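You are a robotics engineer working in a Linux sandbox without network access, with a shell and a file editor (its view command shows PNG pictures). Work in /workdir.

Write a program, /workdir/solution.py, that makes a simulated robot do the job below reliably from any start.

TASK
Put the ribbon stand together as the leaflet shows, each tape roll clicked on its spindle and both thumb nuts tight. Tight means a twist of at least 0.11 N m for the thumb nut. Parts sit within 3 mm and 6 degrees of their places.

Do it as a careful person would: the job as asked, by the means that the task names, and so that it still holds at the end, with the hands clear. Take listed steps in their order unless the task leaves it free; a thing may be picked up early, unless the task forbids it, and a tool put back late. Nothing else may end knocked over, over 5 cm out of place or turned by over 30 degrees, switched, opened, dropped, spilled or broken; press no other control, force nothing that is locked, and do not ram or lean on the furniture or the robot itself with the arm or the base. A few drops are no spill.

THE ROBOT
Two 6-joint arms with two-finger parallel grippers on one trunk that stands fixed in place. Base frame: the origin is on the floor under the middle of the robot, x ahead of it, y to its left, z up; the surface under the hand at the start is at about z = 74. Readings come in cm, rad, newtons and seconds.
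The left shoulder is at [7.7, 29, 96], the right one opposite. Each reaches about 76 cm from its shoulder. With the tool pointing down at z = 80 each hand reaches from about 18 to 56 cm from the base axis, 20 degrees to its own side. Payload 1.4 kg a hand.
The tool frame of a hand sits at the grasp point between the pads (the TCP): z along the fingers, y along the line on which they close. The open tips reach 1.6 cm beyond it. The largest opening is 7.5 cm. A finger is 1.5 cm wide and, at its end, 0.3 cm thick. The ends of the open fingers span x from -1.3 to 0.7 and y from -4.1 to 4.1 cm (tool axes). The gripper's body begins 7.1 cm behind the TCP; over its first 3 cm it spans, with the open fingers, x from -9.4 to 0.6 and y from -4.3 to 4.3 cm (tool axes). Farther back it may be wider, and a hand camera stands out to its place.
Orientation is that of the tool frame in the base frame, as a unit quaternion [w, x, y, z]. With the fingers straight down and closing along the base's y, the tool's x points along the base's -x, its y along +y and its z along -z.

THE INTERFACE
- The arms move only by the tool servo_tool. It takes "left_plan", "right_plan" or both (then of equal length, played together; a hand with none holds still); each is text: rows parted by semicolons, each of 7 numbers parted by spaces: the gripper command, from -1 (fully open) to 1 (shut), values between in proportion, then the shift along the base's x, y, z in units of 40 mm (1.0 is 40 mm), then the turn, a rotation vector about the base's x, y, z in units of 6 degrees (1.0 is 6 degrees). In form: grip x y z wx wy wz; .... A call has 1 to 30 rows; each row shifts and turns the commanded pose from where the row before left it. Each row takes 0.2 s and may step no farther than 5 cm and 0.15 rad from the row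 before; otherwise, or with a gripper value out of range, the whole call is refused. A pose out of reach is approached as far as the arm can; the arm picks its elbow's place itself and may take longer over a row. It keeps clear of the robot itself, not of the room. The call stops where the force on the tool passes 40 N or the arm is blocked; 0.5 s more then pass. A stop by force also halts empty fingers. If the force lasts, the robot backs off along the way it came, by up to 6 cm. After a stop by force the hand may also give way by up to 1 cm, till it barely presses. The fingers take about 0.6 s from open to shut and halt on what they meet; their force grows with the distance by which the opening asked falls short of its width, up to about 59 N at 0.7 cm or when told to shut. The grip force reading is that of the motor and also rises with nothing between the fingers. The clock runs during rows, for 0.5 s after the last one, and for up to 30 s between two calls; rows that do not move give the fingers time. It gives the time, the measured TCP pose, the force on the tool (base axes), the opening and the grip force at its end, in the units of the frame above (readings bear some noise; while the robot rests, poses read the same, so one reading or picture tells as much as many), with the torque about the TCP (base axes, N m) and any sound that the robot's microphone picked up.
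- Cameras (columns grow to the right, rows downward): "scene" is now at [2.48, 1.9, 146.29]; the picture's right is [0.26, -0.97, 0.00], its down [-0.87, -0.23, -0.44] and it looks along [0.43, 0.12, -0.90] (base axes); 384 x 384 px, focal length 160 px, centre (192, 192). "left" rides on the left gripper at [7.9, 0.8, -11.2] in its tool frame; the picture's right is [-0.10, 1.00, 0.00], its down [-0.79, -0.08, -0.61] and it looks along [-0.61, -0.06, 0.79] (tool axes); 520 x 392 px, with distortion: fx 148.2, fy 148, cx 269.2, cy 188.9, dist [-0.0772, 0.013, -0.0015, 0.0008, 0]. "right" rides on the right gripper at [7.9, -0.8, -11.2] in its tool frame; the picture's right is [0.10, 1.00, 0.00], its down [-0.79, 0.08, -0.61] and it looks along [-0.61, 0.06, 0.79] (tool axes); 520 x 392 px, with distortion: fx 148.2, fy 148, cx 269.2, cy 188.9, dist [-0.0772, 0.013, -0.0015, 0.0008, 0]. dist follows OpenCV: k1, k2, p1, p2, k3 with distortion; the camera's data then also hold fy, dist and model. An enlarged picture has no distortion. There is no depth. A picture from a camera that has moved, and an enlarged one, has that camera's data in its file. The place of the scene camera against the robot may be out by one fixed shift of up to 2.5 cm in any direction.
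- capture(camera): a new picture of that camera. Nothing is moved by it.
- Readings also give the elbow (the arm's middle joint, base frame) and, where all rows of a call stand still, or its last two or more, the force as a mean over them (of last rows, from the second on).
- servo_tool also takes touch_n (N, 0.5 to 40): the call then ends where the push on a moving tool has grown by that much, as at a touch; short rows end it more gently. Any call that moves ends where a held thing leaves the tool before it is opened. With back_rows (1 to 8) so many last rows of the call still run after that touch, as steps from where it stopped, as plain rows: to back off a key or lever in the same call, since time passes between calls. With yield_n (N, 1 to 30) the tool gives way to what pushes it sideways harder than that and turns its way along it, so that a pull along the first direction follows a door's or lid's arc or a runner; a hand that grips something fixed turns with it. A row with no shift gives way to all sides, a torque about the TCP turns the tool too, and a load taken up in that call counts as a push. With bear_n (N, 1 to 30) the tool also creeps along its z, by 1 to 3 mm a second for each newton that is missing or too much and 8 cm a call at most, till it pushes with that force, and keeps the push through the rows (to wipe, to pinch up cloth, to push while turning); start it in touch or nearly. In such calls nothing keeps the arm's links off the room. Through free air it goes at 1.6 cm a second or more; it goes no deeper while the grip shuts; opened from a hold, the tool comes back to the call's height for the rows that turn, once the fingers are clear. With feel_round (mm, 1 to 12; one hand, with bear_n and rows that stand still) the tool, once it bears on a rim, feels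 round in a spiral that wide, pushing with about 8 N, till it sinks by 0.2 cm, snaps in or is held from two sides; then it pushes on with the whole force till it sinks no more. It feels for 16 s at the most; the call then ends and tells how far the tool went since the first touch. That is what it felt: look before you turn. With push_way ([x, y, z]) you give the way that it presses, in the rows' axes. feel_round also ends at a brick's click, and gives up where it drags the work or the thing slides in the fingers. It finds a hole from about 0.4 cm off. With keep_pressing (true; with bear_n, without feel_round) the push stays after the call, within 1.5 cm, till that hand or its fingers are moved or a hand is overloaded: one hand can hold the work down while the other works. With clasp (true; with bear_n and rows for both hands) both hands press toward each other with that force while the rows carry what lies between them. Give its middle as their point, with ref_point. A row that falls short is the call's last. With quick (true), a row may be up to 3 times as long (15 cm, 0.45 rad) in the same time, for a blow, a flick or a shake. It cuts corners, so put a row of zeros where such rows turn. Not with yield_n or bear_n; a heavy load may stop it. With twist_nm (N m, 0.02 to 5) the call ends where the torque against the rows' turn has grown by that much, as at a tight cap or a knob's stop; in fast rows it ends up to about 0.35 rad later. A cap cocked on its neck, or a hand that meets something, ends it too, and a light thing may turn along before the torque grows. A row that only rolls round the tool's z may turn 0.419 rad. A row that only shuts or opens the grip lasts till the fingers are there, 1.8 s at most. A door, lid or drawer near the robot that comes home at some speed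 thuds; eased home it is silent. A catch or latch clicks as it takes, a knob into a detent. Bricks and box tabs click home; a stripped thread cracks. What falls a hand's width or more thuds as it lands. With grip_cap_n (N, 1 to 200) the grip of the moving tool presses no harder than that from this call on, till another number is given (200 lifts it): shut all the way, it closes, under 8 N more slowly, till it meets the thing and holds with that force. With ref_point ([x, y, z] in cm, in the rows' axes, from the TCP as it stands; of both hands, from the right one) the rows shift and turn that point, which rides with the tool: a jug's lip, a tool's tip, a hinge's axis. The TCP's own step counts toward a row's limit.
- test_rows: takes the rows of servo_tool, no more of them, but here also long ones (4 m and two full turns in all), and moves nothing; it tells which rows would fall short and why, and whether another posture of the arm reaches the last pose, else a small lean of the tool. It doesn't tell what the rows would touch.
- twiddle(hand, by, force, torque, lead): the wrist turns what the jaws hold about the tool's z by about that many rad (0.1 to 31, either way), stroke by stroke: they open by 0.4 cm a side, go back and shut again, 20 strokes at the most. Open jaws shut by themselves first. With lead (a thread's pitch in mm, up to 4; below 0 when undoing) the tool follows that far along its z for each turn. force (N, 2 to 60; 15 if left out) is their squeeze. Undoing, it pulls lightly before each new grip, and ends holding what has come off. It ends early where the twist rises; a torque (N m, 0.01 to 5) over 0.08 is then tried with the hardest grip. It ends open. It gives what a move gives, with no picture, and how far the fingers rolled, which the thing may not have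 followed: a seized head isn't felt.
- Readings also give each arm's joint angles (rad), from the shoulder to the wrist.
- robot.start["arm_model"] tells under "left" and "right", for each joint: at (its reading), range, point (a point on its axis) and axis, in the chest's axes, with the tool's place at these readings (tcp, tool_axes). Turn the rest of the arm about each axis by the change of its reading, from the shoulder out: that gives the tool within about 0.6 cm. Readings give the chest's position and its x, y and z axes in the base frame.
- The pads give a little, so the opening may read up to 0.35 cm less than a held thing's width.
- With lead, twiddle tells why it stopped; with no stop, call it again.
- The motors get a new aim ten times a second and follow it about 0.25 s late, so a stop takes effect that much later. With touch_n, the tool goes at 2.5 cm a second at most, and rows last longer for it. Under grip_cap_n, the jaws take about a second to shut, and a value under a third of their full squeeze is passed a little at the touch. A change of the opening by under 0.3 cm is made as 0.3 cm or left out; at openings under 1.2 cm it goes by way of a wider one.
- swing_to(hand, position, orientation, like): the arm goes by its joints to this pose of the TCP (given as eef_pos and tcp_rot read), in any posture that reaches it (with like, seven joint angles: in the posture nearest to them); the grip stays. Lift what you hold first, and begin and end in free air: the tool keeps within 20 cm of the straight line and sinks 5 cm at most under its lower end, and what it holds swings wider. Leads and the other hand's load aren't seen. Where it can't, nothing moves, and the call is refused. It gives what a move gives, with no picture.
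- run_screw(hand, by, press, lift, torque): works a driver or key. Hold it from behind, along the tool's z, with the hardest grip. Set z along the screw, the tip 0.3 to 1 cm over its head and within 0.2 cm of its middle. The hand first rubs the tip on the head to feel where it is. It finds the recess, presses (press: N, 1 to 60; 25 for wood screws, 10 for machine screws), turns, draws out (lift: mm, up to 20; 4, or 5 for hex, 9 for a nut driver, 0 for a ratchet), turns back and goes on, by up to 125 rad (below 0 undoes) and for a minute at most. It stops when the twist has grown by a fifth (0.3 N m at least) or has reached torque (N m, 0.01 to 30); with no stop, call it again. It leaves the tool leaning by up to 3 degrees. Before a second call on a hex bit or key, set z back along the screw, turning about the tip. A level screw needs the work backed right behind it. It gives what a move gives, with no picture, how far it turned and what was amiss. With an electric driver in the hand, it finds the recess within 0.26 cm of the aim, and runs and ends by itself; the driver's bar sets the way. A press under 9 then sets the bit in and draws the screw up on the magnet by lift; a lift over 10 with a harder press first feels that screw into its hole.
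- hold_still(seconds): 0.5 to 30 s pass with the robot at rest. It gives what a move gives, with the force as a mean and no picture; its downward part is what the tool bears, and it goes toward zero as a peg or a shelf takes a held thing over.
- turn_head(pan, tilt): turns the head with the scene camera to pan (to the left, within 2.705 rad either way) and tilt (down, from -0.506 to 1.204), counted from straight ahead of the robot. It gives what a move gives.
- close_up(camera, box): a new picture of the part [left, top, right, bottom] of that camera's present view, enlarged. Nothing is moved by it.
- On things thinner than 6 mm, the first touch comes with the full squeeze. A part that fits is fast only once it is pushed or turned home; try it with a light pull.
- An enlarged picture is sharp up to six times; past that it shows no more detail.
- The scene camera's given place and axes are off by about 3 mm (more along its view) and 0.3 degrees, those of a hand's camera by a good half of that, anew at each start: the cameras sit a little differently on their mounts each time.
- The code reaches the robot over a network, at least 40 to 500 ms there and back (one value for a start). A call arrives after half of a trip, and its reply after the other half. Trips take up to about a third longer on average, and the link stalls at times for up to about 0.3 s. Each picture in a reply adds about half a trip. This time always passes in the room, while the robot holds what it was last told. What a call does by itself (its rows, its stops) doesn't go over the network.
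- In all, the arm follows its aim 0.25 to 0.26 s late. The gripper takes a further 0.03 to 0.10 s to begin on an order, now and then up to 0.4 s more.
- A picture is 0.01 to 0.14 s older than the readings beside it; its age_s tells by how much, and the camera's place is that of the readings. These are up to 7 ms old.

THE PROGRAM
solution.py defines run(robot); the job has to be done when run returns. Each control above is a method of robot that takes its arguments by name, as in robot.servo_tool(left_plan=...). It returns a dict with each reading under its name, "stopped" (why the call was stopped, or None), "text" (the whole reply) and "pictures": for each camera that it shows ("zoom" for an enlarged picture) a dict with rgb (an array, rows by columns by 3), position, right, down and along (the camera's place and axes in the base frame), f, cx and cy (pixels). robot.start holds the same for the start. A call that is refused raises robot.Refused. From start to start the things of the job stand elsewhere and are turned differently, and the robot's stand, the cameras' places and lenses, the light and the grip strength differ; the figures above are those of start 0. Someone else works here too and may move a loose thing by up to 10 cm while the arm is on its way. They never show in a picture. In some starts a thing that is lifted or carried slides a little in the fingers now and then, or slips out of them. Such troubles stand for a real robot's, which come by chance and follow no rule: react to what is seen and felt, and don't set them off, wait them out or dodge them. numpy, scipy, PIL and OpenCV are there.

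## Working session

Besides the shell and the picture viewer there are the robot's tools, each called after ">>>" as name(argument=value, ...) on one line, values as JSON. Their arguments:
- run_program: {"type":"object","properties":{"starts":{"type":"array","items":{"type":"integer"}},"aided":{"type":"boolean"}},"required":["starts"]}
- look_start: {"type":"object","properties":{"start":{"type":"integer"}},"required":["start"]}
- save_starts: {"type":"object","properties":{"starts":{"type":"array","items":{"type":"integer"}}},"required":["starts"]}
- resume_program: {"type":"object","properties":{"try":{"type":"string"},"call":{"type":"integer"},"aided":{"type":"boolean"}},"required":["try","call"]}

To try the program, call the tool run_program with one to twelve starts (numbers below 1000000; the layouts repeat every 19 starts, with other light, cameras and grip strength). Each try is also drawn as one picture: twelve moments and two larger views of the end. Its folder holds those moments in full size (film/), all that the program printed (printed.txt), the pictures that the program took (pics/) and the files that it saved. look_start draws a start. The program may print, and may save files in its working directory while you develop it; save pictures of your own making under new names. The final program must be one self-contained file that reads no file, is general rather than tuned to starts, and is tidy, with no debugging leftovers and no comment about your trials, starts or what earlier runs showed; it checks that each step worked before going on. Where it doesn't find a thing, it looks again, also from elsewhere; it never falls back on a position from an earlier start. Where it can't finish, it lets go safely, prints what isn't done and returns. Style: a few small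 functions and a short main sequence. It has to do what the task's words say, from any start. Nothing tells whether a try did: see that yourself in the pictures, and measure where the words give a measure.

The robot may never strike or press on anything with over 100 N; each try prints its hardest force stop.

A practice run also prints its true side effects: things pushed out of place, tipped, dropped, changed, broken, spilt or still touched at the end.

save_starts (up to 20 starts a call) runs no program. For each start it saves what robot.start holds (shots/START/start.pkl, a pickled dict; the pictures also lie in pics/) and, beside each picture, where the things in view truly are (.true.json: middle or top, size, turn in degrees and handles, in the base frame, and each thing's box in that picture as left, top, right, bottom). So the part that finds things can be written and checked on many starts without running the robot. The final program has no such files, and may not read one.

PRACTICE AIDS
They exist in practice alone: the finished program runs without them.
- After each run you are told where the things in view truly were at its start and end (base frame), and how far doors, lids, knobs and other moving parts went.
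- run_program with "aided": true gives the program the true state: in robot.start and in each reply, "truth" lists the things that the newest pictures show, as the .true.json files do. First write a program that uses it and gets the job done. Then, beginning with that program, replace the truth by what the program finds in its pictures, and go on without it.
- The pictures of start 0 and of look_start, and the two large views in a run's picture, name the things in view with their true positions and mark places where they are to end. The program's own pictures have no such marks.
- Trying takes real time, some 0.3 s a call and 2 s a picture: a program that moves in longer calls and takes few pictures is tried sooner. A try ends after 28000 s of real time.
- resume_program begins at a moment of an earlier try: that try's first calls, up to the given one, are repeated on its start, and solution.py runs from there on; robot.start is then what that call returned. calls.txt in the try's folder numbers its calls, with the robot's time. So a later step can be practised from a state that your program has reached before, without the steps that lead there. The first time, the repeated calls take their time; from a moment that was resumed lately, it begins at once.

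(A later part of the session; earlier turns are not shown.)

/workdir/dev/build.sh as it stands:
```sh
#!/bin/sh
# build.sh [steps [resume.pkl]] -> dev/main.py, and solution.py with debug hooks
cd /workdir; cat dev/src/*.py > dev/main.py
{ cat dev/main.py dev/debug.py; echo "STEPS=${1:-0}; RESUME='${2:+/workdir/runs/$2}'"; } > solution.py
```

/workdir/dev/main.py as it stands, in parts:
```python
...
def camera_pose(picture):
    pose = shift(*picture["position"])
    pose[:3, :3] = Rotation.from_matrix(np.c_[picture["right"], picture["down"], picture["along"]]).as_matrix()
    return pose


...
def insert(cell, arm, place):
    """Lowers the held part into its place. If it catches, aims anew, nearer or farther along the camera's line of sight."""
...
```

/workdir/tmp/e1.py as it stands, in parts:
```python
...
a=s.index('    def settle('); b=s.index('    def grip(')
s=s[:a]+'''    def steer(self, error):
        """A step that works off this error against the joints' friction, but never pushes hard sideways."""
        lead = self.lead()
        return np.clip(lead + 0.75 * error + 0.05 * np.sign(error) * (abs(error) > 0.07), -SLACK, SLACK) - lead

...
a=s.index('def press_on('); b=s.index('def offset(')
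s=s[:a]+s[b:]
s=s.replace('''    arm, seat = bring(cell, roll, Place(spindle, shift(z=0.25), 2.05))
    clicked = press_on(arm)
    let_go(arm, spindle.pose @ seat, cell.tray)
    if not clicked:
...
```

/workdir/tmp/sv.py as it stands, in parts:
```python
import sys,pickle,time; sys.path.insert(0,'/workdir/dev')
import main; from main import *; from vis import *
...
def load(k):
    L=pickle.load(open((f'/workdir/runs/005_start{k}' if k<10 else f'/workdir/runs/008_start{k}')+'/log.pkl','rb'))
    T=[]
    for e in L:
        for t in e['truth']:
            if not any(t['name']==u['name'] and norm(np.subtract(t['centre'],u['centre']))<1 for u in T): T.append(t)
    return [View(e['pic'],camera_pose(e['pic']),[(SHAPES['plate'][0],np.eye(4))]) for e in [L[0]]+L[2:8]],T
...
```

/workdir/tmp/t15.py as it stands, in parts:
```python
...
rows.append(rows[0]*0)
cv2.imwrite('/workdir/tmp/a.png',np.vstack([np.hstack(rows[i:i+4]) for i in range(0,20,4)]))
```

>>> run_program(starts=[553,554,555,556,557,558,559,560,561,562,563,564])

```text
start 553: the program ran to its end; ended at 1469 s after 1121 calls; force stops 0; side effects: none; picture: runs/059_start553/film.png
truly, at the start (base frame, cm): ribbon stand base middle [53.6, 4.8, 78.3], turned -47.0 degrees; stand cheek middle [53.2, -15.3, 77.7], turned -93.0 degrees; stand cheek middle [53.0, -19.5, 77.7], turned -93.0 degrees; stand cheek middle [52.7, -23.7, 77.7], turned -93.0 degrees; tear bar middle [44.3, -20.1, 76.5], turned -93.0 degrees; tape spindle middle [39.7, -15.8, 77.0], turned -93.0 degrees; tape spindle middle [39.3, -23.3, 77.0], turned -93.0 degrees; pink ribbon spool middle [38.0, 27.9, 75.1], turned 139.0 degrees; gold ribbon spool middle [45.2, 37.7, 75.1], turned -94.0 degrees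; purple ribbon spool middle [71.3, 36.5, 75.1], turned 111.0 degrees; teal ribbon spool middle [58.2, 30.5, 75.1], turned -55.0 degrees; spacer ring middle [33.7, -15.5, 77.0], turned -93.0 degrees; spacer ring middle [33.3, -23.0, 77.0], turned -93.0 degrees; red tape roll middle [33.5, 3.1, 74.9], turned -86.0 degrees; green tape roll middle [35.0, -5.7, 74.9], turned 90.0 degrees; thumb nut middle [34.7, 11.7, 74.9], turned -72.0 degrees
truly, at the end (base frame, cm): ribbon stand base middle [39.3, 15.8, 78.3], turned -9.0 degrees; stand cheek middle [28.1, 17.1, 78.1], turned -9.0 degrees; stand cheek middle [31.7, 16.5, 78.1], turned -9.0 degrees; stand cheek middle [35.2, 16.0, 78.1], turned -9.0 degrees; tear bar middle [31.0, 12.0, 80.0], turned 171.0 degrees; tape spindle middle [30.3, 19.0, 80.2], turned -99.0 degrees; tape spindle middle [33.9, 18.4, 80.2], turned -99.0 degrees; pink ribbon spool middle [41.1, 16.0, 77.3], turned 87.0 degrees; gold ribbon spool middle [48.5, 14.9, 77.3], turned -161.0 degrees; purple ribbon spool middle [41.2, 16.0, 80.3], turned 59.0 degrees; teal ribbon spool middle [48.5, 14.8, 80.3], turned -150.0 degrees; spacer ring middle [41.2, 16.0, 78.8], turned -24.0 degrees; spacer ring middle [48.5, 14.9, 78.8], turned -9.0 degrees; red tape roll middle [30.3, 19.0, 80.2], turned -99.0 degrees; green tape roll middle [33.9, 18.4, 80.2], turned 81.0 degrees; thumb nut middle [48.4, 14.8, 82.5], turned -39.0 degrees
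Setback: the left arm was stopped on its way.
The ribbon stand is put together.

start 554: the program ran to its end; ended at 1327 s after 1018 calls; force stops 0; side effects: none; picture: runs/059_start554/film.png
truly, at the start (base frame, cm): ribbon stand base middle [40.5, 6.0, 78.3], turned -90.0 degrees; stand cheek middle [44.5, -14.2, 77.7], turned -87.0 degrees; stand cheek middle [44.7, -18.4, 77.7], turned -87.0 degrees; stand cheek middle [44.9, -22.6, 77.7], turned -87.0 degrees; tear bar middle [36.2, -19.7, 76.5], turned -87.0 degrees; tape spindle middle [31.2, -16.0, 77.0], turned -87.0 degrees; tape spindle middle [31.5, -23.5, 77.0], turned -87.0 degrees; pink ribbon spool middle [41.8, 25.6, 75.1], turned 112.0 degrees; gold ribbon spool middle [48.2, 35.6, 75.1], turned 55.0 degrees; purple ribbon spool middle [26.4, 25.9, 75.1], turned 65.0 degrees; teal ribbon spool middle [26.1, 35.2, 75.1], turned 58.0 degrees; spacer ring middle [25.2, -16.2, 77.0], turned -87.0 degrees; spacer ring middle [25.5, -23.7, 77.0], turned -87.0 degrees; red tape roll middle [24.9, 11.1, 74.9], turned 41.0 degrees; green tape roll middle [20.6, 0.4, 74.9], turned -110.0 degrees; thumb nut middle [53.1, 9.9, 74.9], turned -113.0 degrees
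truly, at the end (base frame, cm): ribbon stand base middle [40.5, 6.0, 78.3], turned -90.0 degrees; stand cheek middle [40.1, 17.2, 78.1], turned -90.0 degrees; stand cheek middle [40.1, 13.6, 78.1], turned -90.0 degrees; stand cheek middle [40.1, 10.0, 78.1], turned -90.0 degrees; tear bar middle [35.5, 13.6, 80.0], turned -90.0 degrees; tape spindle middle [42.3, 15.3, 80.2], turned -179.0 degrees; tape spindle middle [42.3, 11.8, 80.2], turned 180.0 degrees; pink ribbon spool middle [41.1, 4.2, 77.3], turned 22.0 degrees; gold ribbon spool middle [41.0, -3.3, 77.3], turned -4.0 degrees; purple ribbon spool middle [41.1, 4.2, 80.3], turned -18.0 degrees; teal ribbon spool middle [41.0, -3.2, 80.3], turned -118.0 degrees; spacer ring middle [41.1, 4.2, 78.8], turned 171.0 degrees; spacer ring middle [41.0, -3.2, 78.8], turned -89.0 degrees; red tape roll middle [42.3, 15.3, 80.2], turned 1.0 degrees; green tape roll middle [42.3, 11.8, 80.2], turned 180.0 degrees; thumb nut middle [41.0, 4.2, 82.5], turned -136.0 degrees
Setback: the fingers don't get down to the green roll.
The ribbon stand is put together.

start 555: the program ran to its end; ended at 1439 s after 1196 calls; force stops 0; side effects: none; picture: runs/059_start555/film.png
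truly, at the start (base frame, cm): ribbon stand base middle [55.6, 12.5, 78.3], turned -91.0 degrees; stand cheek middle [58.4, -6.3, 77.7], turned -85.0 degrees; stand cheek middle [58.8, -10.4, 77.7], turned -85.0 degrees; stand cheek middle [59.1, -14.6, 77.7], turned -85.0 degrees; tear bar middle [50.3, -12.2, 76.5], turned -85.0 degrees; tape spindle middle [45.2, -8.6, 77.0], turned -85.0 degrees; tape spindle middle [45.8, -16.1, 77.0], turned -85.0 degrees; pink ribbon spool middle [73.9, 37.3, 75.1], turned -79.0 degrees; gold ribbon spool middle [64.6, 35.5, 75.1], turned 151.0 degrees; purple ribbon spool middle [51.8, 34.6, 75.1], turned 138.0 degrees; teal ribbon spool middle [70.0, 26.0, 75.1], turned 150.0 degrees; spacer ring middle [39.2, -9.2, 77.0], turned -85.0 degrees; spacer ring middle [39.8, -16.6, 77.0], turned -85.0 degrees; red tape roll middle [41.3, 13.4, 74.9], turned -12.0 degrees; green tape roll middle [70.5, 6.7, 74.9], turned -146.0 degrees; thumb nut middle [35.3, 20.2, 74.9], turned 178.0 degrees
truly, at the end (base frame, cm): ribbon stand base middle [37.6, 12.0, 78.3], turned -78.0 degrees; stand cheek middle [34.9, 22.9, 78.1], turned -79.0 degrees; stand cheek middle [35.7, 19.4, 78.1], turned -79.0 degrees; stand cheek middle [36.4, 15.9, 78.1], turned -78.0 degrees; tear bar middle [31.2, 18.5, 80.0], turned -78.0 degrees; tape spindle middle [37.5, 21.5, 80.2], turned -169.0 degrees; tape spindle middle [38.2, 18.0, 80.2], turned -168.0 degrees; pink ribbon spool middle [38.4, 10.4, 77.3], turned -21.0 degrees; gold ribbon spool middle [39.9, 3.1, 77.3], turned -154.0 degrees; purple ribbon spool middle [38.5, 10.3, 80.3], turned 148.0 degrees; teal ribbon spool middle [40.0, 3.1, 80.3], turned 43.0 degrees; spacer ring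 middle [38.5, 10.3, 78.8], turned -33.0 degrees; spacer ring middle [39.9, 3.1, 78.8], turned 72.0 degrees; red tape roll middle [37.5, 21.5, 80.2], turned -169.0 degrees; green tape roll middle [38.2, 18.0, 80.2], turned -168.0 degrees; thumb nut middle [38.4, 10.4, 82.5], turned 102.0 degrees
Setback: the base slipped out.
The ribbon stand is put together.

start 556: the program ran to its end; ended at 1291 s after 1148 calls; force stops 0; side effects: none; picture: runs/059_start556/film.png
truly, at the start (base frame, cm): ribbon stand base middle [51.8, -4.1, 78.3], turned -91.0 degrees; stand cheek middle [54.3, -24.1, 77.7], turned -90.0 degrees; stand cheek middle [54.3, -28.3, 77.7], turned -90.0 degrees; stand cheek middle [54.3, -32.5, 77.7], turned -90.0 degrees; tear bar middle [45.7, -29.3, 76.5], turned -90.0 degrees; tape spindle middle [40.9, -25.4, 77.0], turned -90.0 degrees; tape spindle middle [40.9, -32.9, 77.0], turned -90.0 degrees; pink ribbon spool middle [59.4, 27.2, 75.1], turned 154.0 degrees; gold ribbon spool middle [48.4, 21.0, 75.1], turned -63.0 degrees; purple ribbon spool middle [37.8, 9.3, 75.1], turned 91.0 degrees; teal ribbon spool middle [63.8, 17.7, 75.1], turned 172.0 degrees; spacer ring middle [34.9, -25.4, 77.0], turned -90.0 degrees; spacer ring middle [34.9, -32.9, 77.0], turned -90.0 degrees; red tape roll middle [31.4, -3.0, 74.9], turned 176.0 degrees; green tape roll middle [33.1, -13.5, 74.9], turned -32.0 degrees; thumb nut middle [38.9, 21.7, 74.9], turned -161.0 degrees
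truly, at the end (base frame, cm): ribbon stand base middle [43.9, -5.6, 78.3], turned -91.0 degrees; stand cheek middle [43.6, 5.6, 78.1], turned -91.0 degrees; stand cheek middle [43.6, 2.0, 78.1], turned -91.0 degrees; stand cheek middle [43.6, -1.6, 78.1], turned -91.0 degrees; tear bar middle [39.0, 2.1, 80.0], turned -91.0 degrees; tape spindle middle [45.9, 3.7, 80.2], turned -180.0 degrees; tape spindle middle [45.8, 0.2, 80.2], turned 179.0 degrees; pink ribbon spool middle [44.4, -7.4, 77.3], turned 92.0 degrees; gold ribbon spool middle [44.3, -14.8, 77.3], turned -51.0 degrees; purple ribbon spool middle [44.5, -7.4, 80.3], turned 14.0 degrees; teal ribbon spool middle [44.3, -14.7, 80.3], turned 96.0 degrees; spacer ring middle [44.4, -7.4, 78.8], turned -166.0 degrees; spacer ring middle [44.3, -14.7, 78.8], turned 14.0 degrees; red tape roll middle [45.9, 3.7, 80.2], turned 0.0 degrees; green tape roll middle [45.8, 0.2, 80.2], turned 179.0 degrees; thumb nut middle [44.3, -14.8, 82.5], turned 121.0 degrees
Setback: the right arm was stopped on its way.
The ribbon stand is put together.

start 557: the program ran to its end; ended at 1198 s after 981 calls; force stops 0; side effects: none; picture: runs/059_start557/film.png
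truly, at the start (base frame, cm): ribbon stand base middle [40.5, 1.0, 78.3], turned -90.0 degrees; stand cheek middle [47.3, -17.5, 77.7], turned -91.0 degrees; stand cheek middle [47.3, -21.7, 77.7], turned -91.0 degrees; stand cheek middle [47.2, -25.9, 77.7], turned -91.0 degrees; tear bar middle [38.7, -22.6, 76.5], turned -91.0 degrees; tape spindle middle [33.9, -18.5, 77.0], turned -91.0 degrees; tape spindle middle [33.8, -26.0, 77.0], turned -91.0 degrees; pink ribbon spool middle [44.6, 23.5, 75.1], turned 146.0 degrees; gold ribbon spool middle [55.8, 7.8, 75.1], turned 173.0 degrees; purple ribbon spool middle [34.7, 31.4, 75.1], turned 113.0 degrees; teal ribbon spool middle [60.9, 29.7, 75.1], turned -2.0 degrees; spacer ring middle [27.9, -18.4, 77.0], turned -91.0 degrees; spacer ring middle [27.8, -25.9, 77.0], turned -91.0 degrees; red tape roll middle [22.4, 26.8, 74.9], turned -89.0 degrees; green tape roll middle [23.8, 2.8, 74.9], turned -83.0 degrees; thumb nut middle [36.5, 19.2, 74.9], turned 82.0 degrees
truly, at the end (base frame, cm): ribbon stand base middle [40.5, 1.0, 78.3], turned -90.0 degrees; stand cheek middle [40.1, 12.2, 78.1], turned -90.0 degrees; stand cheek middle [40.1, 8.6, 78.1], turned -90.0 degrees; stand cheek middle [40.1, 5.0, 78.1], turned -90.0 degrees; tear bar middle [35.5, 8.6, 80.0], turned -90.0 degrees; tape spindle middle [42.4, 10.4, 80.2], turned 180.0 degrees; tape spindle middle [42.4, 6.7, 80.2], turned -180.0 degrees; pink ribbon spool middle [41.0, -0.7, 77.3], turned -36.0 degrees; gold ribbon spool middle [41.1, -8.2, 77.3], turned 156.0 degrees; purple ribbon spool middle [41.0, -0.9, 80.3], turned 177.0 degrees; teal ribbon spool middle [41.0, -8.2, 80.3], turned -83.0 degrees; spacer ring middle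 [41.1, -0.8, 78.8], turned -179.0 degrees; spacer ring middle [41.1, -8.2, 78.8], turned 78.0 degrees; red tape roll middle [42.4, 10.4, 80.2], turned 0.0 degrees; green tape roll middle [42.4, 6.7, 80.2], turned -180.0 degrees; thumb nut middle [41.0, -8.2, 82.5], turned 138.0 degrees
The ribbon stand is put together.

start 558: the program ran to its end; ended at 1605 s after 1128 calls; force stops 0; side effects: none; picture: runs/059_start558/film.png
truly, at the start (base frame, cm): ribbon stand base middle [45.8, -0.1, 78.3], turned -92.0 degrees; stand cheek middle [54.0, -20.0, 77.7], turned -95.0 degrees; stand cheek middle [53.6, -24.2, 77.7], turned -95.0 degrees; stand cheek middle [53.2, -28.4, 77.7], turned -95.0 degrees; tear bar middle [44.9, -24.4, 76.5], turned -95.0 degrees; tape spindle middle [40.5, -19.9, 77.0], turned -95.0 degrees; tape spindle middle [39.8, -27.4, 77.0], turned -95.0 degrees; pink ribbon spool middle [40.1, 24.5, 75.1], turned -161.0 degrees; gold ribbon spool middle [34.6, 36.4, 75.1], turned 63.0 degrees; purple ribbon spool middle [53.1, 26.9, 75.1], turned 60.0 degrees; teal ribbon spool middle [61.7, 9.8, 75.1], turned -132.0 degrees; spacer ring middle [34.6, -19.4, 77.0], turned -95.0 degrees; spacer ring middle [33.9, -26.9, 77.0], turned -95.0 degrees; red tape roll middle [31.8, 5.1, 74.9], turned -154.0 degrees; green tape roll middle [31.4, -5.3, 74.9], turned -87.0 degrees; thumb nut middle [29.5, 15.4, 74.9], turned 15.0 degrees
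truly, at the end (base frame, cm): ribbon stand base middle [35.2, 1.3, 78.3], turned -103.0 degrees; stand cheek middle [37.4, 12.3, 78.1], turned -103.0 degrees; stand cheek middle [36.6, 8.8, 78.1], turned -103.0 degrees; stand cheek middle [35.8, 5.3, 78.1], turned -102.0 degrees; tear bar middle [32.1, 9.8, 80.0], turned -103.0 degrees; tape spindle middle [39.1, 10.0, 80.2], turned 167.0 degrees; tape spindle middle [38.3, 6.5, 80.2], turned 167.0 degrees; pink ribbon spool middle [35.3, -0.6, 77.3], turned 83.0 degrees; gold ribbon spool middle [33.6, -7.8, 77.3], turned -99.0 degrees; purple ribbon spool middle [35.4, -0.5, 80.3], turned 20.0 degrees; teal ribbon spool middle [33.6, -7.7, 80.3], turned 128.0 degrees; spacer ring middle [35.3, -0.5, 78.8], turned -163.0 degrees; spacer ring middle [33.7, -7.8, 78.8], turned -102.0 degrees; red tape roll middle [39.1, 10.0, 80.2], turned 167.0 degrees; green tape roll middle [38.3, 6.5, 80.2], turned 167.0 degrees; thumb nut middle [33.7, -7.8, 82.5], turned -73.0 degrees
The ribbon stand is put together.

start 559: the program ran to its end; ended at 1297 s after 1147 calls; force stops 0; side effects: none; picture: runs/059_start559/film.png
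truly, at the start (base frame, cm): ribbon stand base middle [52.8, 0.1, 78.3], turned 2.0 degrees; stand cheek middle [55.4, -12.1, 77.7], turned -86.0 degrees; stand cheek middle [55.7, -16.3, 77.7], turned -86.0 degrees; stand cheek middle [56.0, -20.4, 77.7], turned -86.0 degrees; tear bar middle [47.2, -17.9, 76.5], turned -86.0 degrees; tape spindle middle [42.1, -14.2, 77.0], turned -86.0 degrees; tape spindle middle [42.7, -21.7, 77.0], turned -86.0 degrees; gold ribbon spool middle [45.1, 23.3, 75.1], turned 173.0 degrees; purple ribbon spool middle [33.7, 31.3, 75.1], turned 116.0 degrees; teal ribbon spool middle [47.8, 33.4, 75.1], turned 56.0 degrees; spacer ring middle [36.1, -14.7, 77.0], turned -86.0 degrees; spacer ring middle [36.7, -22.2, 77.0], turned -86.0 degrees; red tape roll middle [37.2, 14.2, 74.9], turned 134.0 degrees; green tape roll middle [51.8, 14.6, 74.9], turned -112.0 degrees; thumb nut middle [34.2, 6.5, 74.9], turned 62.0 degrees; thumb nut middle [28.1, -10.6, 74.9], turned -59.0 degrees
truly, at the end (base frame, cm): ribbon stand base middle [38.5, 13.0, 78.3], turned 3.0 degrees; stand cheek middle [27.4, 12.1, 78.1], turned 2.0 degrees; stand cheek middle [31.0, 12.3, 78.1], turned 2.0 degrees; stand cheek middle [34.6, 12.4, 78.1], turned 2.0 degrees; tear bar middle [31.2, 7.6, 80.0], turned -178.0 degrees; tape spindle middle [29.2, 14.3, 80.2], turned -88.0 degrees; tape spindle middle [32.8, 14.5, 80.2], turned -88.0 degrees; pink ribbon spool middle [40.3, 13.5, 77.3], turned -130.0 degrees; gold ribbon spool middle [47.8, 13.9, 77.3], turned 102.0 degrees; purple ribbon spool middle [40.3, 13.6, 80.3], turned 121.0 degrees; teal ribbon spool middle [47.7, 13.9, 80.3], turned -58.0 degrees; spacer ring middle [40.3,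 13.5, 78.8], turned -72.0 degrees; spacer ring middle [47.7, 14.0, 78.8], turned -13.0 degrees; red tape roll middle [29.2, 14.3, 80.2], turned 92.0 degrees; green tape roll middle [32.8, 14.5, 80.2], turned 92.0 degrees; thumb nut middle [40.3, 13.6, 82.5], turned 63.0 degrees
Setback: the pink spool has been moved.
The ribbon stand is put together.

start 560: the program ran to its end; ended at 1445 s after 1043 calls; force stops 0; side effects: none; picture: runs/059_start560/film.png
truly, at the start (base frame, cm): ribbon stand base middle [45.5, 6.0, 78.3], turned -90.0 degrees; stand cheek middle [48.3, -12.4, 77.7], turned -90.0 degrees; stand cheek middle [48.3, -16.6, 77.7], turned -90.0 degrees; stand cheek middle [48.3, -20.8, 77.7], turned -90.0 degrees; tear bar middle [39.7, -17.6, 76.5], turned -90.0 degrees; tape spindle middle [34.9, -13.6, 77.0], turned -90.0 degrees; tape spindle middle [34.9, -21.1, 77.0], turned -90.0 degrees; pink ribbon spool middle [60.2, 30.2, 75.1], turned -136.0 degrees; gold ribbon spool middle [25.3, 33.5, 75.1], turned -57.0 degrees; purple ribbon spool middle [34.5, 36.0, 75.1], turned -96.0 degrees; teal ribbon spool middle [50.7, 25.6, 75.1], turned -83.0 degrees; spacer ring middle [28.9, -13.6, 77.0], turned -90.0 degrees; spacer ring middle [28.9, -21.1, 77.0], turned -90.0 degrees; red tape roll middle [31.3, 11.1, 74.9], turned -102.0 degrees; green tape roll middle [25.8, 0.4, 74.9], turned -144.0 degrees; thumb nut middle [55.3, 0.4, 74.9], turned 88.0 degrees
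truly, at the end (base frame, cm): ribbon stand base middle [36.4, 7.6, 78.3], turned -80.0 degrees; stand cheek middle [34.1, 18.5, 78.1], turned -80.0 degrees; stand cheek middle [34.7, 15.0, 78.1], turned -80.0 degrees; stand cheek middle [35.3, 11.4, 78.1], turned -80.0 degrees; tear bar middle [30.2, 14.1, 80.0], turned -80.0 degrees; tape spindle middle [36.6, 17.0, 80.2], turned -170.0 degrees; tape spindle middle [37.3, 13.5, 80.2], turned -170.0 degrees; pink ribbon spool middle [37.2, 5.9, 77.3], turned 100.0 degrees; gold ribbon spool middle [38.5, -1.4, 77.3], turned 162.0 degrees; purple ribbon spool middle [37.2, 5.9, 80.3], turned -147.0 degrees; teal ribbon spool middle [38.4, -1.5, 80.3], turned 123.0 degrees; spacer ring middle [37.2, 5.8, 78.8], turned 146.0 degrees; spacer ring middle [38.4, -1.5, 78.8], turned -96.0 degrees; red tape roll middle [36.6, 17.0, 80.2], turned -170.0 degrees; green tape roll middle [37.3, 13.5, 80.2], turned -170.0 degrees; thumb nut middle [37.2, 5.9, 82.5], turned 85.0 degrees
The ribbon stand is put together.

start 561: the program ran to its end; ended at 1247 s after 1082 calls; force stops 0; side effects: none; picture: runs/059_start561/film.png
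truly, at the start (base frame, cm): ribbon stand base middle [50.5, 1.0, 78.3], turned -90.0 degrees; stand cheek middle [56.5, -17.9, 77.7], turned -92.0 degrees; stand cheek middle [56.4, -22.1, 77.7], turned -92.0 degrees; stand cheek middle [56.3, -26.3, 77.7], turned -92.0 degrees; tear bar middle [47.8, -22.9, 76.5], turned -92.0 degrees; tape spindle middle [43.1, -18.7, 77.0], turned -92.0 degrees; tape spindle middle [42.9, -26.2, 77.0], turned -92.0 degrees; pink ribbon spool middle [57.9, 20.5, 75.1], turned -101.0 degrees; gold ribbon spool middle [38.3, 19.1, 75.1], turned -168.0 degrees; purple ribbon spool middle [42.3, 29.4, 75.1], turned -162.0 degrees; teal ribbon spool middle [53.7, 29.9, 75.1], turned 73.0 degrees; spacer ring middle [37.1, -18.6, 77.0], turned -92.0 degrees; spacer ring middle [36.9, -26.1, 77.0], turned -92.0 degrees; red tape roll middle [31.6, 0.4, 74.9], turned -1.0 degrees; green tape roll middle [32.6, -9.4, 74.9], turned -85.0 degrees; thumb nut middle [61.0, 10.8, 74.9], turned -114.0 degrees
truly, at the end (base frame, cm): ribbon stand base middle [37.0, 16.1, 78.3], turned -57.0 degrees; stand cheek middle [30.5, 25.3, 78.1], turned -57.0 degrees; stand cheek middle [32.5, 22.3, 78.1], turned -57.0 degrees; stand cheek middle [34.5, 19.3, 78.1], turned -57.0 degrees; tear bar middle [28.7, 19.8, 80.0], turned -56.0 degrees; tape spindle middle [33.3, 25.0, 80.2], turned -147.0 degrees; tape spindle middle [35.3, 22.1, 80.2], turned -146.0 degrees; pink ribbon spool middle [38.5, 14.9, 77.3], turned -146.0 degrees; gold ribbon spool middle [42.5, 8.7, 77.3], turned 42.0 degrees; purple ribbon spool middle [38.4, 15.0, 80.3], turned 139.0 degrees; teal ribbon spool middle [42.4, 8.7, 80.3], turned -113.0 degrees; spacer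 ring middle [38.4, 14.9, 78.8], turned -87.0 degrees; spacer ring middle [42.5, 8.8, 78.8], turned -7.0 degrees; red tape roll middle [33.3, 25.0, 80.2], turned -147.0 degrees; green tape roll middle [35.3, 22.1, 80.2], turned -146.0 degrees; thumb nut middle [42.4, 8.7, 82.5], turned 168.0 degrees
The ribbon stand is put together.

start 562: the program ran to its end; ended at 1341 s after 1057 calls; force stops 0; side effects: none; picture: runs/059_start562/film.png
truly, at the start (base frame, cm): ribbon stand base middle [44.3, 5.0, 78.3], turned -91.0 degrees; stand cheek middle [46.5, -13.9, 77.7], turned -93.0 degrees; stand cheek middle [46.3, -18.1, 77.7], turned -93.0 degrees; stand cheek middle [46.1, -22.3, 77.7], turned -93.0 degrees; tear bar middle [37.7, -18.6, 76.5], turned -93.0 degrees; tape spindle middle [33.1, -14.4, 77.0], turned -93.0 degrees; tape spindle middle [32.7, -21.9, 77.0], turned -93.0 degrees; pink ribbon spool middle [63.4, 35.7, 75.1], turned 66.0 degrees; gold ribbon spool middle [46.9, 25.7, 75.1], turned -165.0 degrees; purple ribbon spool middle [29.3, 15.9, 75.1], turned 158.0 degrees; teal ribbon spool middle [58.0, 3.3, 75.1], turned -55.0 degrees; spacer ring middle [27.1, -14.1, 77.0], turned -93.0 degrees; spacer ring middle [26.7, -21.6, 77.0], turned -93.0 degrees; red tape roll middle [34.6, 25.3, 74.9], turned 0.0 degrees; green tape roll middle [27.8, 0.7, 74.9], turned 172.0 degrees; thumb nut middle [26.1, 25.6, 74.9], turned -100.0 degrees
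truly, at the end (base frame, cm): ribbon stand base middle [40.0, 7.6, 78.3], turned -92.0 degrees; stand cheek middle [39.9, 18.9, 78.1], turned -92.0 degrees; stand cheek middle [39.8, 15.3, 78.1], turned -92.0 degrees; stand cheek middle [39.7, 11.6, 78.1], turned -92.0 degrees; tear bar middle [35.2, 15.4, 80.0], turned -92.0 degrees; tape spindle middle [42.1, 16.9, 80.2], turned 178.0 degrees; tape spindle middle [41.9, 13.4, 80.2], turned 178.0 degrees; pink ribbon spool middle [40.4, 5.7, 77.3], turned 106.0 degrees; gold ribbon spool middle [40.2, -1.6, 77.3], turned 57.0 degrees; purple ribbon spool middle [40.5, 5.9, 80.3], turned 153.0 degrees; teal ribbon spool middle [40.3, -1.5, 80.3], turned -60.0 degrees; spacer ring middle [40.4, 5.8, 78.8], turned 178.0 degrees; spacer ring middle [40.3, -1.5, 78.8], turned -74.0 degrees; red tape roll middle [42.1, 16.9, 80.2], turned -2.0 degrees; green tape roll middle [41.9, 13.4, 80.2], turned 178.0 degrees; thumb nut middle [40.2, -1.6, 82.5], turned -45.0 degrees
The ribbon stand is put together.

start 563: the program ran to its end; ended at 1306 s after 1060 calls; force stops 0; side effects: none; picture: runs/059_start563/film.png
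truly, at the start (base frame, cm): ribbon stand base middle [46.5, 14.5, 78.3], turned -91.0 degrees; stand cheek middle [48.0, -4.9, 77.7], turned -88.0 degrees; stand cheek middle [48.1, -9.1, 77.7], turned -88.0 degrees; stand cheek middle [48.3, -13.3, 77.7], turned -88.0 degrees; tear bar middle [39.6, -10.4, 76.5], turned -88.0 degrees; tape spindle middle [34.6, -6.6, 77.0], turned -88.0 degrees; tape spindle middle [34.9, -14.1, 77.0], turned -88.0 degrees; pink ribbon spool middle [48.8, 34.5, 75.1], turned 158.0 degrees; gold ribbon spool middle [60.2, 12.4, 75.1], turned -154.0 degrees; purple ribbon spool middle [44.7, 47.8, 75.1], turned -57.0 degrees; teal ribbon spool middle [34.1, 8.6, 75.1], turned 4.0 degrees; spacer ring middle [28.6, -6.9, 77.0], turned -88.0 degrees; spacer ring middle [29.0, -14.4, 77.0], turned -88.0 degrees; red tape roll middle [24.8, 12.0, 74.9], turned -23.0 degrees; green tape roll middle [26.2, 22.7, 74.9], turned 35.0 degrees; thumb nut middle [60.6, 19.7, 74.9], turned -61.0 degrees
truly, at the end (base frame, cm): ribbon stand base middle [36.5, 13.7, 78.3], turned -93.0 degrees; stand cheek middle [36.6, 24.9, 78.1], turned -92.0 degrees; stand cheek middle [36.5, 21.3, 78.1], turned -92.0 degrees; stand cheek middle [36.3, 17.7, 78.1], turned -92.0 degrees; tear bar middle [31.9, 21.4, 80.0], turned -92.0 degrees; tape spindle middle [38.7, 22.9, 80.2], turned -3.0 degrees; tape spindle middle [38.6, 19.3, 80.2], turned 177.0 degrees; pink ribbon spool middle [36.9, 11.8, 77.3], turned 63.0 degrees; gold ribbon spool middle [36.6, 4.5, 77.3], turned -100.0 degrees; purple ribbon spool middle [36.9, 11.9, 80.3], turned -148.0 degrees; teal ribbon spool middle [36.6, 4.6, 80.3], turned 159.0 degrees; spacer ring middle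 [36.9, 11.9, 78.8], turned 132.0 degrees; spacer ring middle [36.6, 4.6, 78.8], turned -105.0 degrees; red tape roll middle [38.7, 22.9, 80.2], turned -3.0 degrees; green tape roll middle [38.6, 19.3, 80.2], turned -3.0 degrees; thumb nut middle [36.9, 11.9, 82.5], turned -151.0 degrees
The ribbon stand is put together.

start 564: the program ran to its end; ended at 1358 s after 1025 calls; force stops 0; side effects: none; picture: runs/059_start564/film.png
truly, at the start (base frame, cm): ribbon stand base middle [40.5, 1.0, 78.3], turned -90.0 degrees; stand cheek middle [44.5, -16.9, 77.7], turned -88.0 degrees; stand cheek middle [44.6, -21.1, 77.7], turned -88.0 degrees; stand cheek middle [44.7, -25.3, 77.7], turned -88.0 degrees; tear bar middle [36.0, -22.4, 76.5], turned -88.0 degrees; tape spindle middle [31.1, -18.5, 77.0], turned -88.0 degrees; tape spindle middle [31.3, -26.0, 77.0], turned -88.0 degrees; pink ribbon spool middle [57.1, 28.5, 75.1], turned 40.0 degrees; gold ribbon spool middle [44.7, 22.4, 75.1], turned 150.0 degrees; purple ribbon spool middle [36.1, 24.3, 75.1], turned 3.0 degrees; teal ribbon spool middle [53.3, -2.8, 75.1], turned 83.0 degrees; spacer ring middle [25.1, -18.6, 77.0], turned -88.0 degrees; spacer ring middle [25.3, -26.1, 77.0], turned -88.0 degrees; red tape roll middle [23.3, 24.1, 74.9], turned -55.0 degrees; green tape roll middle [22.6, -4.6, 74.9], turned 1.0 degrees; thumb nut middle [21.3, 14.7, 74.9], turned -35.0 degrees
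truly, at the end (base frame, cm): ribbon stand base middle [37.9, 4.7, 78.3], turned -79.0 degrees; stand cheek middle [35.4, 15.6, 78.1], turned -79.0 degrees; stand cheek middle [36.1, 12.1, 78.1], turned -80.0 degrees; stand cheek middle [36.8, 8.5, 78.1], turned -80.0 degrees; tear bar middle [31.6, 11.2, 80.0], turned 101.0 degrees; tape spindle middle [37.9, 14.2, 80.2], turned -170.0 degrees; tape spindle middle [38.6, 10.6, 80.2], turned -170.0 degrees; pink ribbon spool middle [38.7, 3.0, 77.3], turned -54.0 degrees; gold ribbon spool middle [40.1, -4.3, 77.3], turned 26.0 degrees; purple ribbon spool middle [38.7, 3.0, 80.3], turned -76.0 degrees; teal ribbon spool middle [40.0, -4.3, 80.3], turned 7.0 degrees; spacer ring middle [38.8, 3.0, 78.8], turned -155.0 degrees; spacer ring middle [40.1, -4.3, 78.8], turned -124.0 degrees; red tape roll middle [37.9, 14.2, 80.2], turned 10.0 degrees; green tape roll middle [38.6, 10.6, 80.2], turned 11.0 degrees; thumb nut middle [40.0, -4.3, 82.5], turned 70.0 degrees
The ribbon stand is put together.
```

View /workdir/runs/059_start553/film.png

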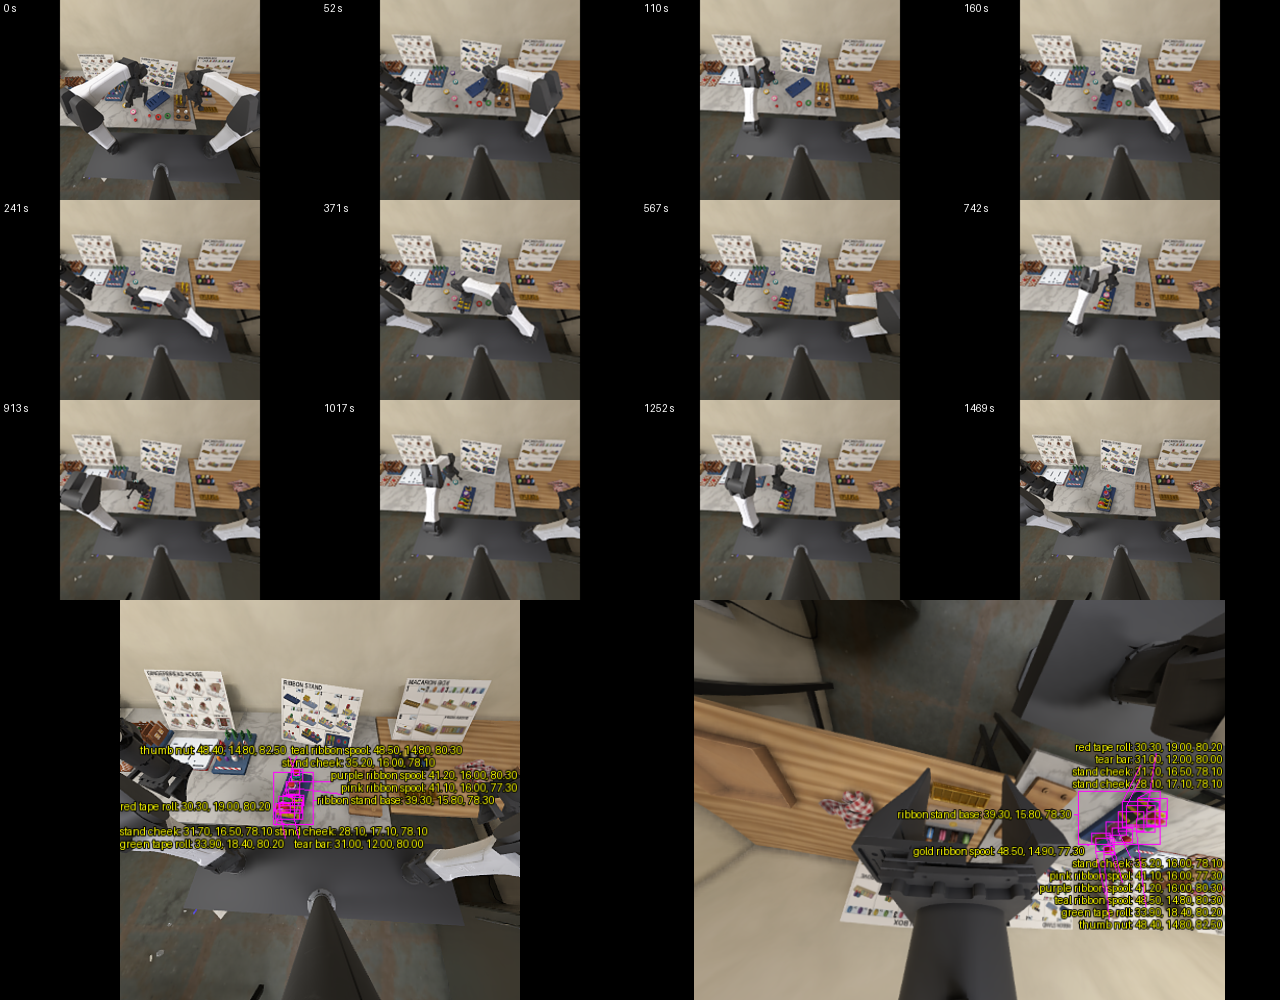

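View /workdir/runs/059_start563/film.png

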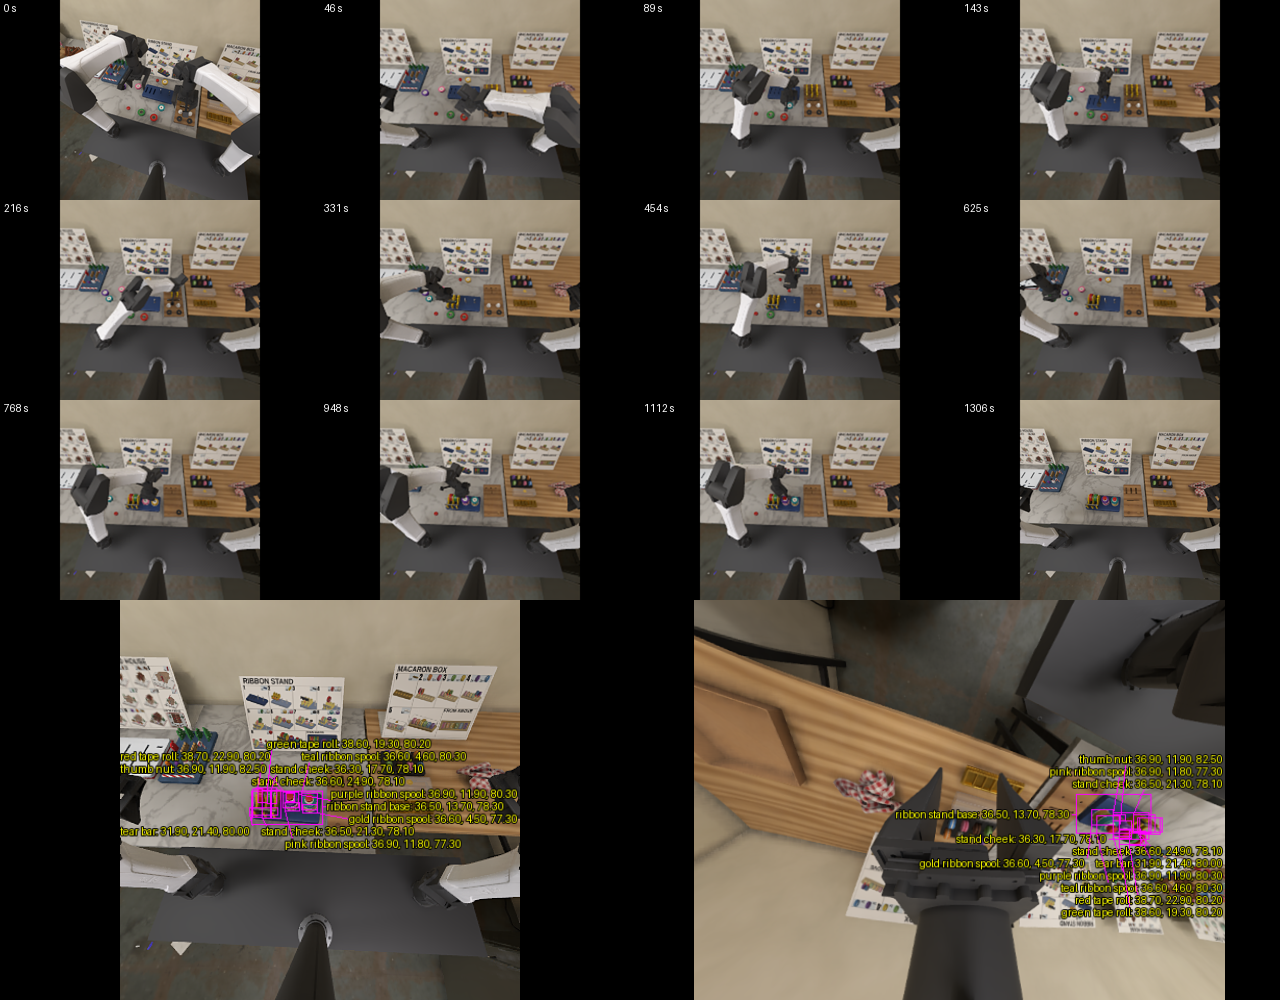

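```bash
cd /workdir; ls runs/059_start553 runs/059_start553/film; head -c 1500 runs/059_start553/calls.txt; grep -il "stop" runs/059_start553/*.txt; ls runs/059_start553/pics | wc -l
```

```text
runs/059_start553:
calls.txt
film
film.png
pics
printed.txt
solution.py

runs/059_start553/film:
00_0s.png
01_52s.png
02_110s.png
03_160s.png
04_241s.png
05_371s.png
06_567s.png
07_742s.png
08_913s.png
09_1017s.png
10_1252s.png
11_1469s.png
1 1.2 s turn_head
2 4.7 s servo_tool
3 7.7 s servo_tool
4 8.0 s capture
5 8.4 s close_up
6 8.8 s close_up
7 9.2 s close_up
8 9.6 s close_up
9 10.0 s close_up
10 10.4 s close_up
11 15.4 s servo_tool
12 15.6 s close_up
13 18.4 s servo_tool
14 18.7 s close_up
15 22.8 s servo_tool
16 23.1 s close_up
17 26.2 s servo_tool
18 27.2 s servo_tool
19 27.5 s close_up
20 30.4 s servo_tool
21 30.7 s close_up
22 35.4 s servo_tool
23 39.7 s servo_tool
24 40.0 s close_up
25 42.7 s servo_tool
26 43.0 s close_up
27 46.8 s servo_tool
28 47.1 s close_up
29 52.0 s servo_tool
30 52.3 s close_up
31 55.4 s servo_tool
32 56.7 s hold_still
33 57.0 s close_up
34 63.3 s servo_tool
35 63.6 s capture
36 64.0 s close_up
37 64.4 s close_up
38 64.8 s close_up
39 65.2 s close_up
40 65.6 s close_up
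41 66.1 s close_up
42 81.8 s servo_tool
43 82.1 s close_up
44 83.4 s servo_tool
45 84.6 s servo_tool
46 85.6 s servo_tool
47 85.9 s close_up
48 87.0 s servo_tool
49 88.0 s servo_tool
50 90.1 s servo_tool
51 91.3 s servo_tool
52 92.5 s servo_tool
53 95.7 s servo_tool
54 97.0 s hold_still
55 97.2 s close_up
56 98.4 s servo_tool
57 99.7 s hold_still
58 100.8 s servo_tool
59 101.8 s servo_tool
60 102.8 s servo_tool
61 103.7 s servo_tool
62 104.7 s servo_tool
63 105.7 s servo_tool
64 106.7 s servo_tool
65 107.9 s servo_tool
66 109.8 s servo_tool
67 111.0 s hold_still
68 114.8 s servo_tool
69 120.7 s servo_tool
70 121.7 s servo_tool
71 121.9 s close_up
72 123.3 s servo_tool
73 124.5 s servo_tool
74 125.5 s servo_tool
75 12runs/059_start553/printed.txt
472
```

```bash
cd /workdir && ls runs/059_start563/pics/*.png | wc -l; python3 - <<'E'
import sys,json,glob; sys.path.insert(0,'/workdir/dev')
from main import *
r='/workdir/runs/059_start563'
C=[]
for j in sorted(glob.glob(r+'/pics/*_zoom.json'),key=lambda s:int(s.split('/')[-1].split('_')[0])):
    p=json.load(open(j)); n=int(j.split('/')[-1].split('_')[0]); P=camera_pose(p); l=inv(P)@[38.6,21,80.2,1]
    u,v=p['cx']+p['f']*l[0]/l[2],p['cy']+p['f']*l[1]/l[2]
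    if n>600 and l[2]>0 and 40<u<480 and 40<v<350: C.append((p['f']/l[2],n,u,v,j,P[:3,3]))
C.sort(reverse=True); ims=[]
for s,n,u,v,j,e in C[:6]:
    im=cv2.imread(j[:-4]+'png'); k=300/(12*s)
    o=cv2.warpAffine(im,np.array([[k,0,150-k*u],[0,k,150-k*v]]),(300,300),flags=cv2.INTER_CUBIC); o=np.uint8(np.clip(o*1.4,0,255)); cv2.putText(o,f'{n} {e.round()}',(3,14),0,.5,(0,255,255),1); ims.append(o)
print([(round(c[0]),c[1]) for c in C[:20]])
cv2.imwrite('/workdir/tmp/a.png',np.vstack([np.hstack(ims[:3]),np.hstack(ims[3:6])]))
E
```

```text
222
[(24, 983), (24, 960), (23, 936), (23, 910), (21, 637), (18, 728), (18, 612), (17, 704), (17, 770), (17, 746), (17, 812), (16, 790), (12, 638), (11, 688), (11, 729), (11, 813), (11, 858), (11, 904), (11, 713), (11, 901)]
```

View /workdir/tmp/a.png

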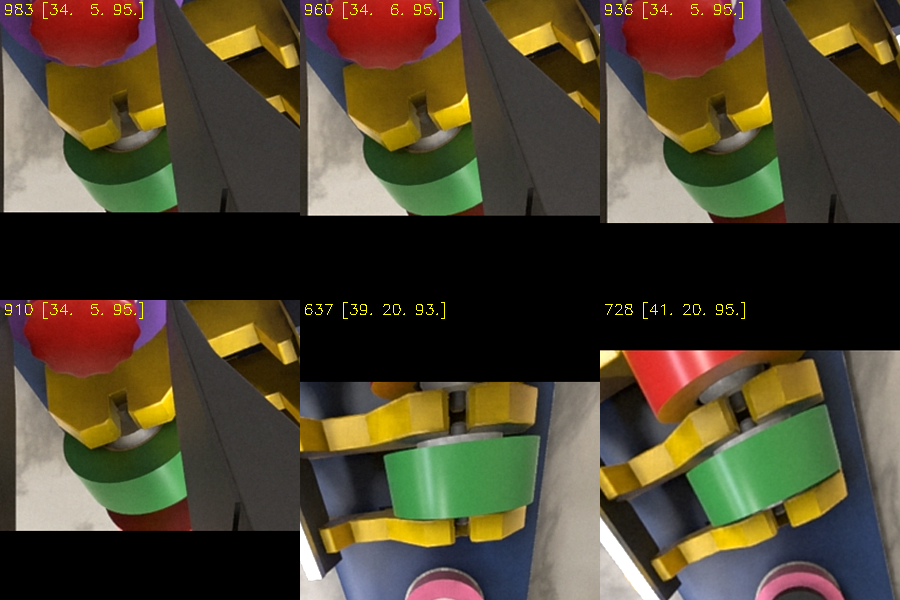

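```bash
cd /workdir && for s in 553 554 555 556; do echo $s $(grep capture runs/059_start$s/calls.txt | awk '{print $1"("$2")"}'); done; grep -h "STOPPED" runs/0[45]*/out.txt | grep -v "torque grew" | cut -c1-200 | head -30; cp solution.py tmp/solution_059.py; sh dev/build.sh
```

```text
553 4(8.0) 35(63.6) 117(181.4) 791(965.0)
554 4(6.0) 34(60.1) 391(489.9)
555 4(5.8) 38(60.2) 119(162.9) 161(207.7)
556 4(5.1) 35(52.8) 126(165.0) 252(279.1)
  60   87.1      STOPPED servo_tool stopped in row 2 (right hand): the held thing left the tool; the commanded pose is now the measured one
 518  584.1      STOPPED servo_tool stopped in row 1 (left hand): the held thing left the tool; the commanded pose is now the measured one
 284  385.1      STOPPED servo_tool stopped in row 2 (right hand): the held thing left the tool; the commanded pose is now the measured one
 508  672.1      STOPPED servo_tool stopped in row 4 (left hand): the held thing left the tool; the commanded pose is now the measured one
 511  622.1      STOPPED servo_tool stopped in row 3 (right hand): the held thing left the tool; the commanded pose is now the measured one
  84  142.2    STOPPED servo_tool stopped in row 2 (right hand): the arm was blocked; the commanded pose is now the measured one
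 392  456.3      STOPPED servo_tool stopped in row 1 (right hand): the held thing left the tool; the commanded pose is now the measured one
  84  114.9    STOPPED servo_tool stopped in row 3 (right hand): the arm was blocked; the commanded pose is now the measured one
  85  114.5    STOPPED servo_tool stopped in row 2 (right hand): the arm was blocked; the commanded pose is now the measured one
 145  213.0      STOPPED servo_tool stopped in row 2 (right hand): the held thing left the tool; the commanded pose is now the measured one
 436  581.0      STOPPED servo_tool stopped in row 1 (right hand): the force on the tool passed its limit at 45 N (the readings are from after the stop); the commanded pose is now the me
 188  243.5    STOPPED servo_tool stopped in row 1 (right hand): the force on the tool passed its limit at 40 N (the readings are from after the stop); the commanded pose is now the me
```

```bash
cd /workdir && sed -n '775,800p' runs/059_start553/calls.txt | tr '\n' ';'; echo; sed -n '236,262p' runs/059_start556/calls.txt | tr '\n' ';'; echo; sed -n '95,125p' runs/059_start555/calls.txt | tr '\n' ';'; echo; sed -n '370,392p' runs/059_start554/calls.txt | tr '\n' ';'; cat > tmp/pm.py <<'E'
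"""pm.py RUN cols scale a-b ... : montage of a run's own pictures"""
import sys,glob,cv2,numpy as np
cols,k=int(sys.argv[1]),float(sys.argv[2]); ims=[]
for spec in sys.argv[3:]:
    run,rng=spec.split(':'); a,b=(list(map(int,rng.split('-')))*2)[:2] if '-' not in rng else map(int,rng.split('-'))
    for f in sorted(glob.glob(f'/workdir/runs/{run}/pics/*.png'),key=lambda s:int(s.split('/')[-1].split('_')[0])):
        n=int(f.split('/')[-1].split('_')[0])
        if a<=n<=b:
            im=cv2.imread(f); o=np.zeros((392,520,3),np.uint8); o[:im.shape[0],:im.shape[1]]=im; o=cv2.resize(np.uint8(np.clip(o*1.3,0,255)),None,fx=k,fy=k,interpolation=cv2.INTER_AREA)
            cv2.putText(o,f'{run[-3:]} {n}',(3,14),0,.5,(0,255,255),1); ims.append(o)
ims+=[ims[0]*0]*(-len(ims)%cols)
cv2.imwrite('/workdir/tmp/a.png',np.vstack([np.hstack(ims[i:i+cols]) for i in range(0,len(ims),cols)]))
E
python3 tmp/pm.py 5 0.5 059_start553:770-812 059_start556:230-275
```

```text
775 941.7 s close_up;776 942.9 s servo_tool;777 944.2 s hold_still;778 945.2 s servo_tool;779 946.4 s hold_still;780 947.4 s servo_tool;781 948.7 s hold_still;782 950.6 s servo_tool;783 951.9 s hold_still;784 954.0 s servo_tool;785 955.2 s hold_still;786 956.4 s servo_tool;787 957.7 s hold_still;788 959.4 s servo_tool;789 960.7 s hold_still;790 964.7 s servo_tool;791 965.0 s capture;792 965.4 s close_up;793 965.8 s close_up;794 966.2 s close_up;795 966.6 s close_up;796 967.1 s close_up;797 967.5 s close_up;798 972.1 s servo_tool;799 972.3 s close_up;800 972.8 s close_up;
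236 261.9 s hold_still;237 262.9 s servo_tool;238 263.7 s servo_tool;239 264.6 s servo_tool;240 264.7 s close_up;241 265.6 s servo_tool;242 266.4 s servo_tool;243 267.6 s servo_tool;244 268.6 s servo_tool;245 270.2 s servo_tool;246 271.3 s hold_still;247 272.3 s servo_tool;248 273.4 s hold_still;249 274.6 s servo_tool;250 275.7 s hold_still;251 279.0 s servo_tool;252 279.1 s capture;253 279.2 s close_up;254 279.4 s close_up;255 279.6 s close_up;256 279.7 s close_up;257 279.9 s close_up;258 280.0 s close_up;259 284.2 s servo_tool;260 284.3 s close_up;261 284.5 s close_up;262 291.8 s servo_tool;
95 135.1 s hold_still;96 135.3 s close_up;97 136.6 s servo_tool;98 137.8 s hold_still;99 138.9 s servo_tool;100 140.1 s hold_still;101 141.0 s servo_tool;102 142.1 s hold_still;103 142.3 s close_up;104 143.4 s servo_tool;105 144.2 s servo_tool;106 145.7 s servo_tool;107 146.8 s servo_tool;108 147.7 s servo_tool;109 148.8 s servo_tool;110 150.0 s hold_still;111 151.1 s servo_tool;112 152.2 s hold_still;113 153.3 s servo_tool;114 154.7 s servo_tool;115 155.8 s servo_tool;116 157.3 s servo_tool;117 161.9 s servo_tool;118 162.8 s servo_tool;119 162.9 s capture;120 163.2 s close_up;121 163.5 s close_up;122 163.7 s close_up;123 164.0 s close_up;124 164.3 s close_up;125 164.5 s close_up;
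370 455.2 s servo_tool;371 456.8 s servo_tool;372 460.8 s servo_tool;373 467.8 s servo_tool;374 468.9 s servo_tool;375 470.0 s servo_tool;376 470.2 s close_up;377 470.6 s close_up;378 471.9 s servo_tool;379 472.2 s close_up;380 473.4 s servo_tool;381 474.3 s servo_tool;382 475.5 s servo_tool;383 476.5 s servo_tool;384 477.5 s servo_tool;385 478.4 s servo_tool;386 479.4 s servo_tool;387 480.4 s servo_tool;388 481.6 s servo_tool;389 488.4 s servo_tool;390 489.5 s servo_tool;391 489.9 s capture;392 490.4 s close_up;
```

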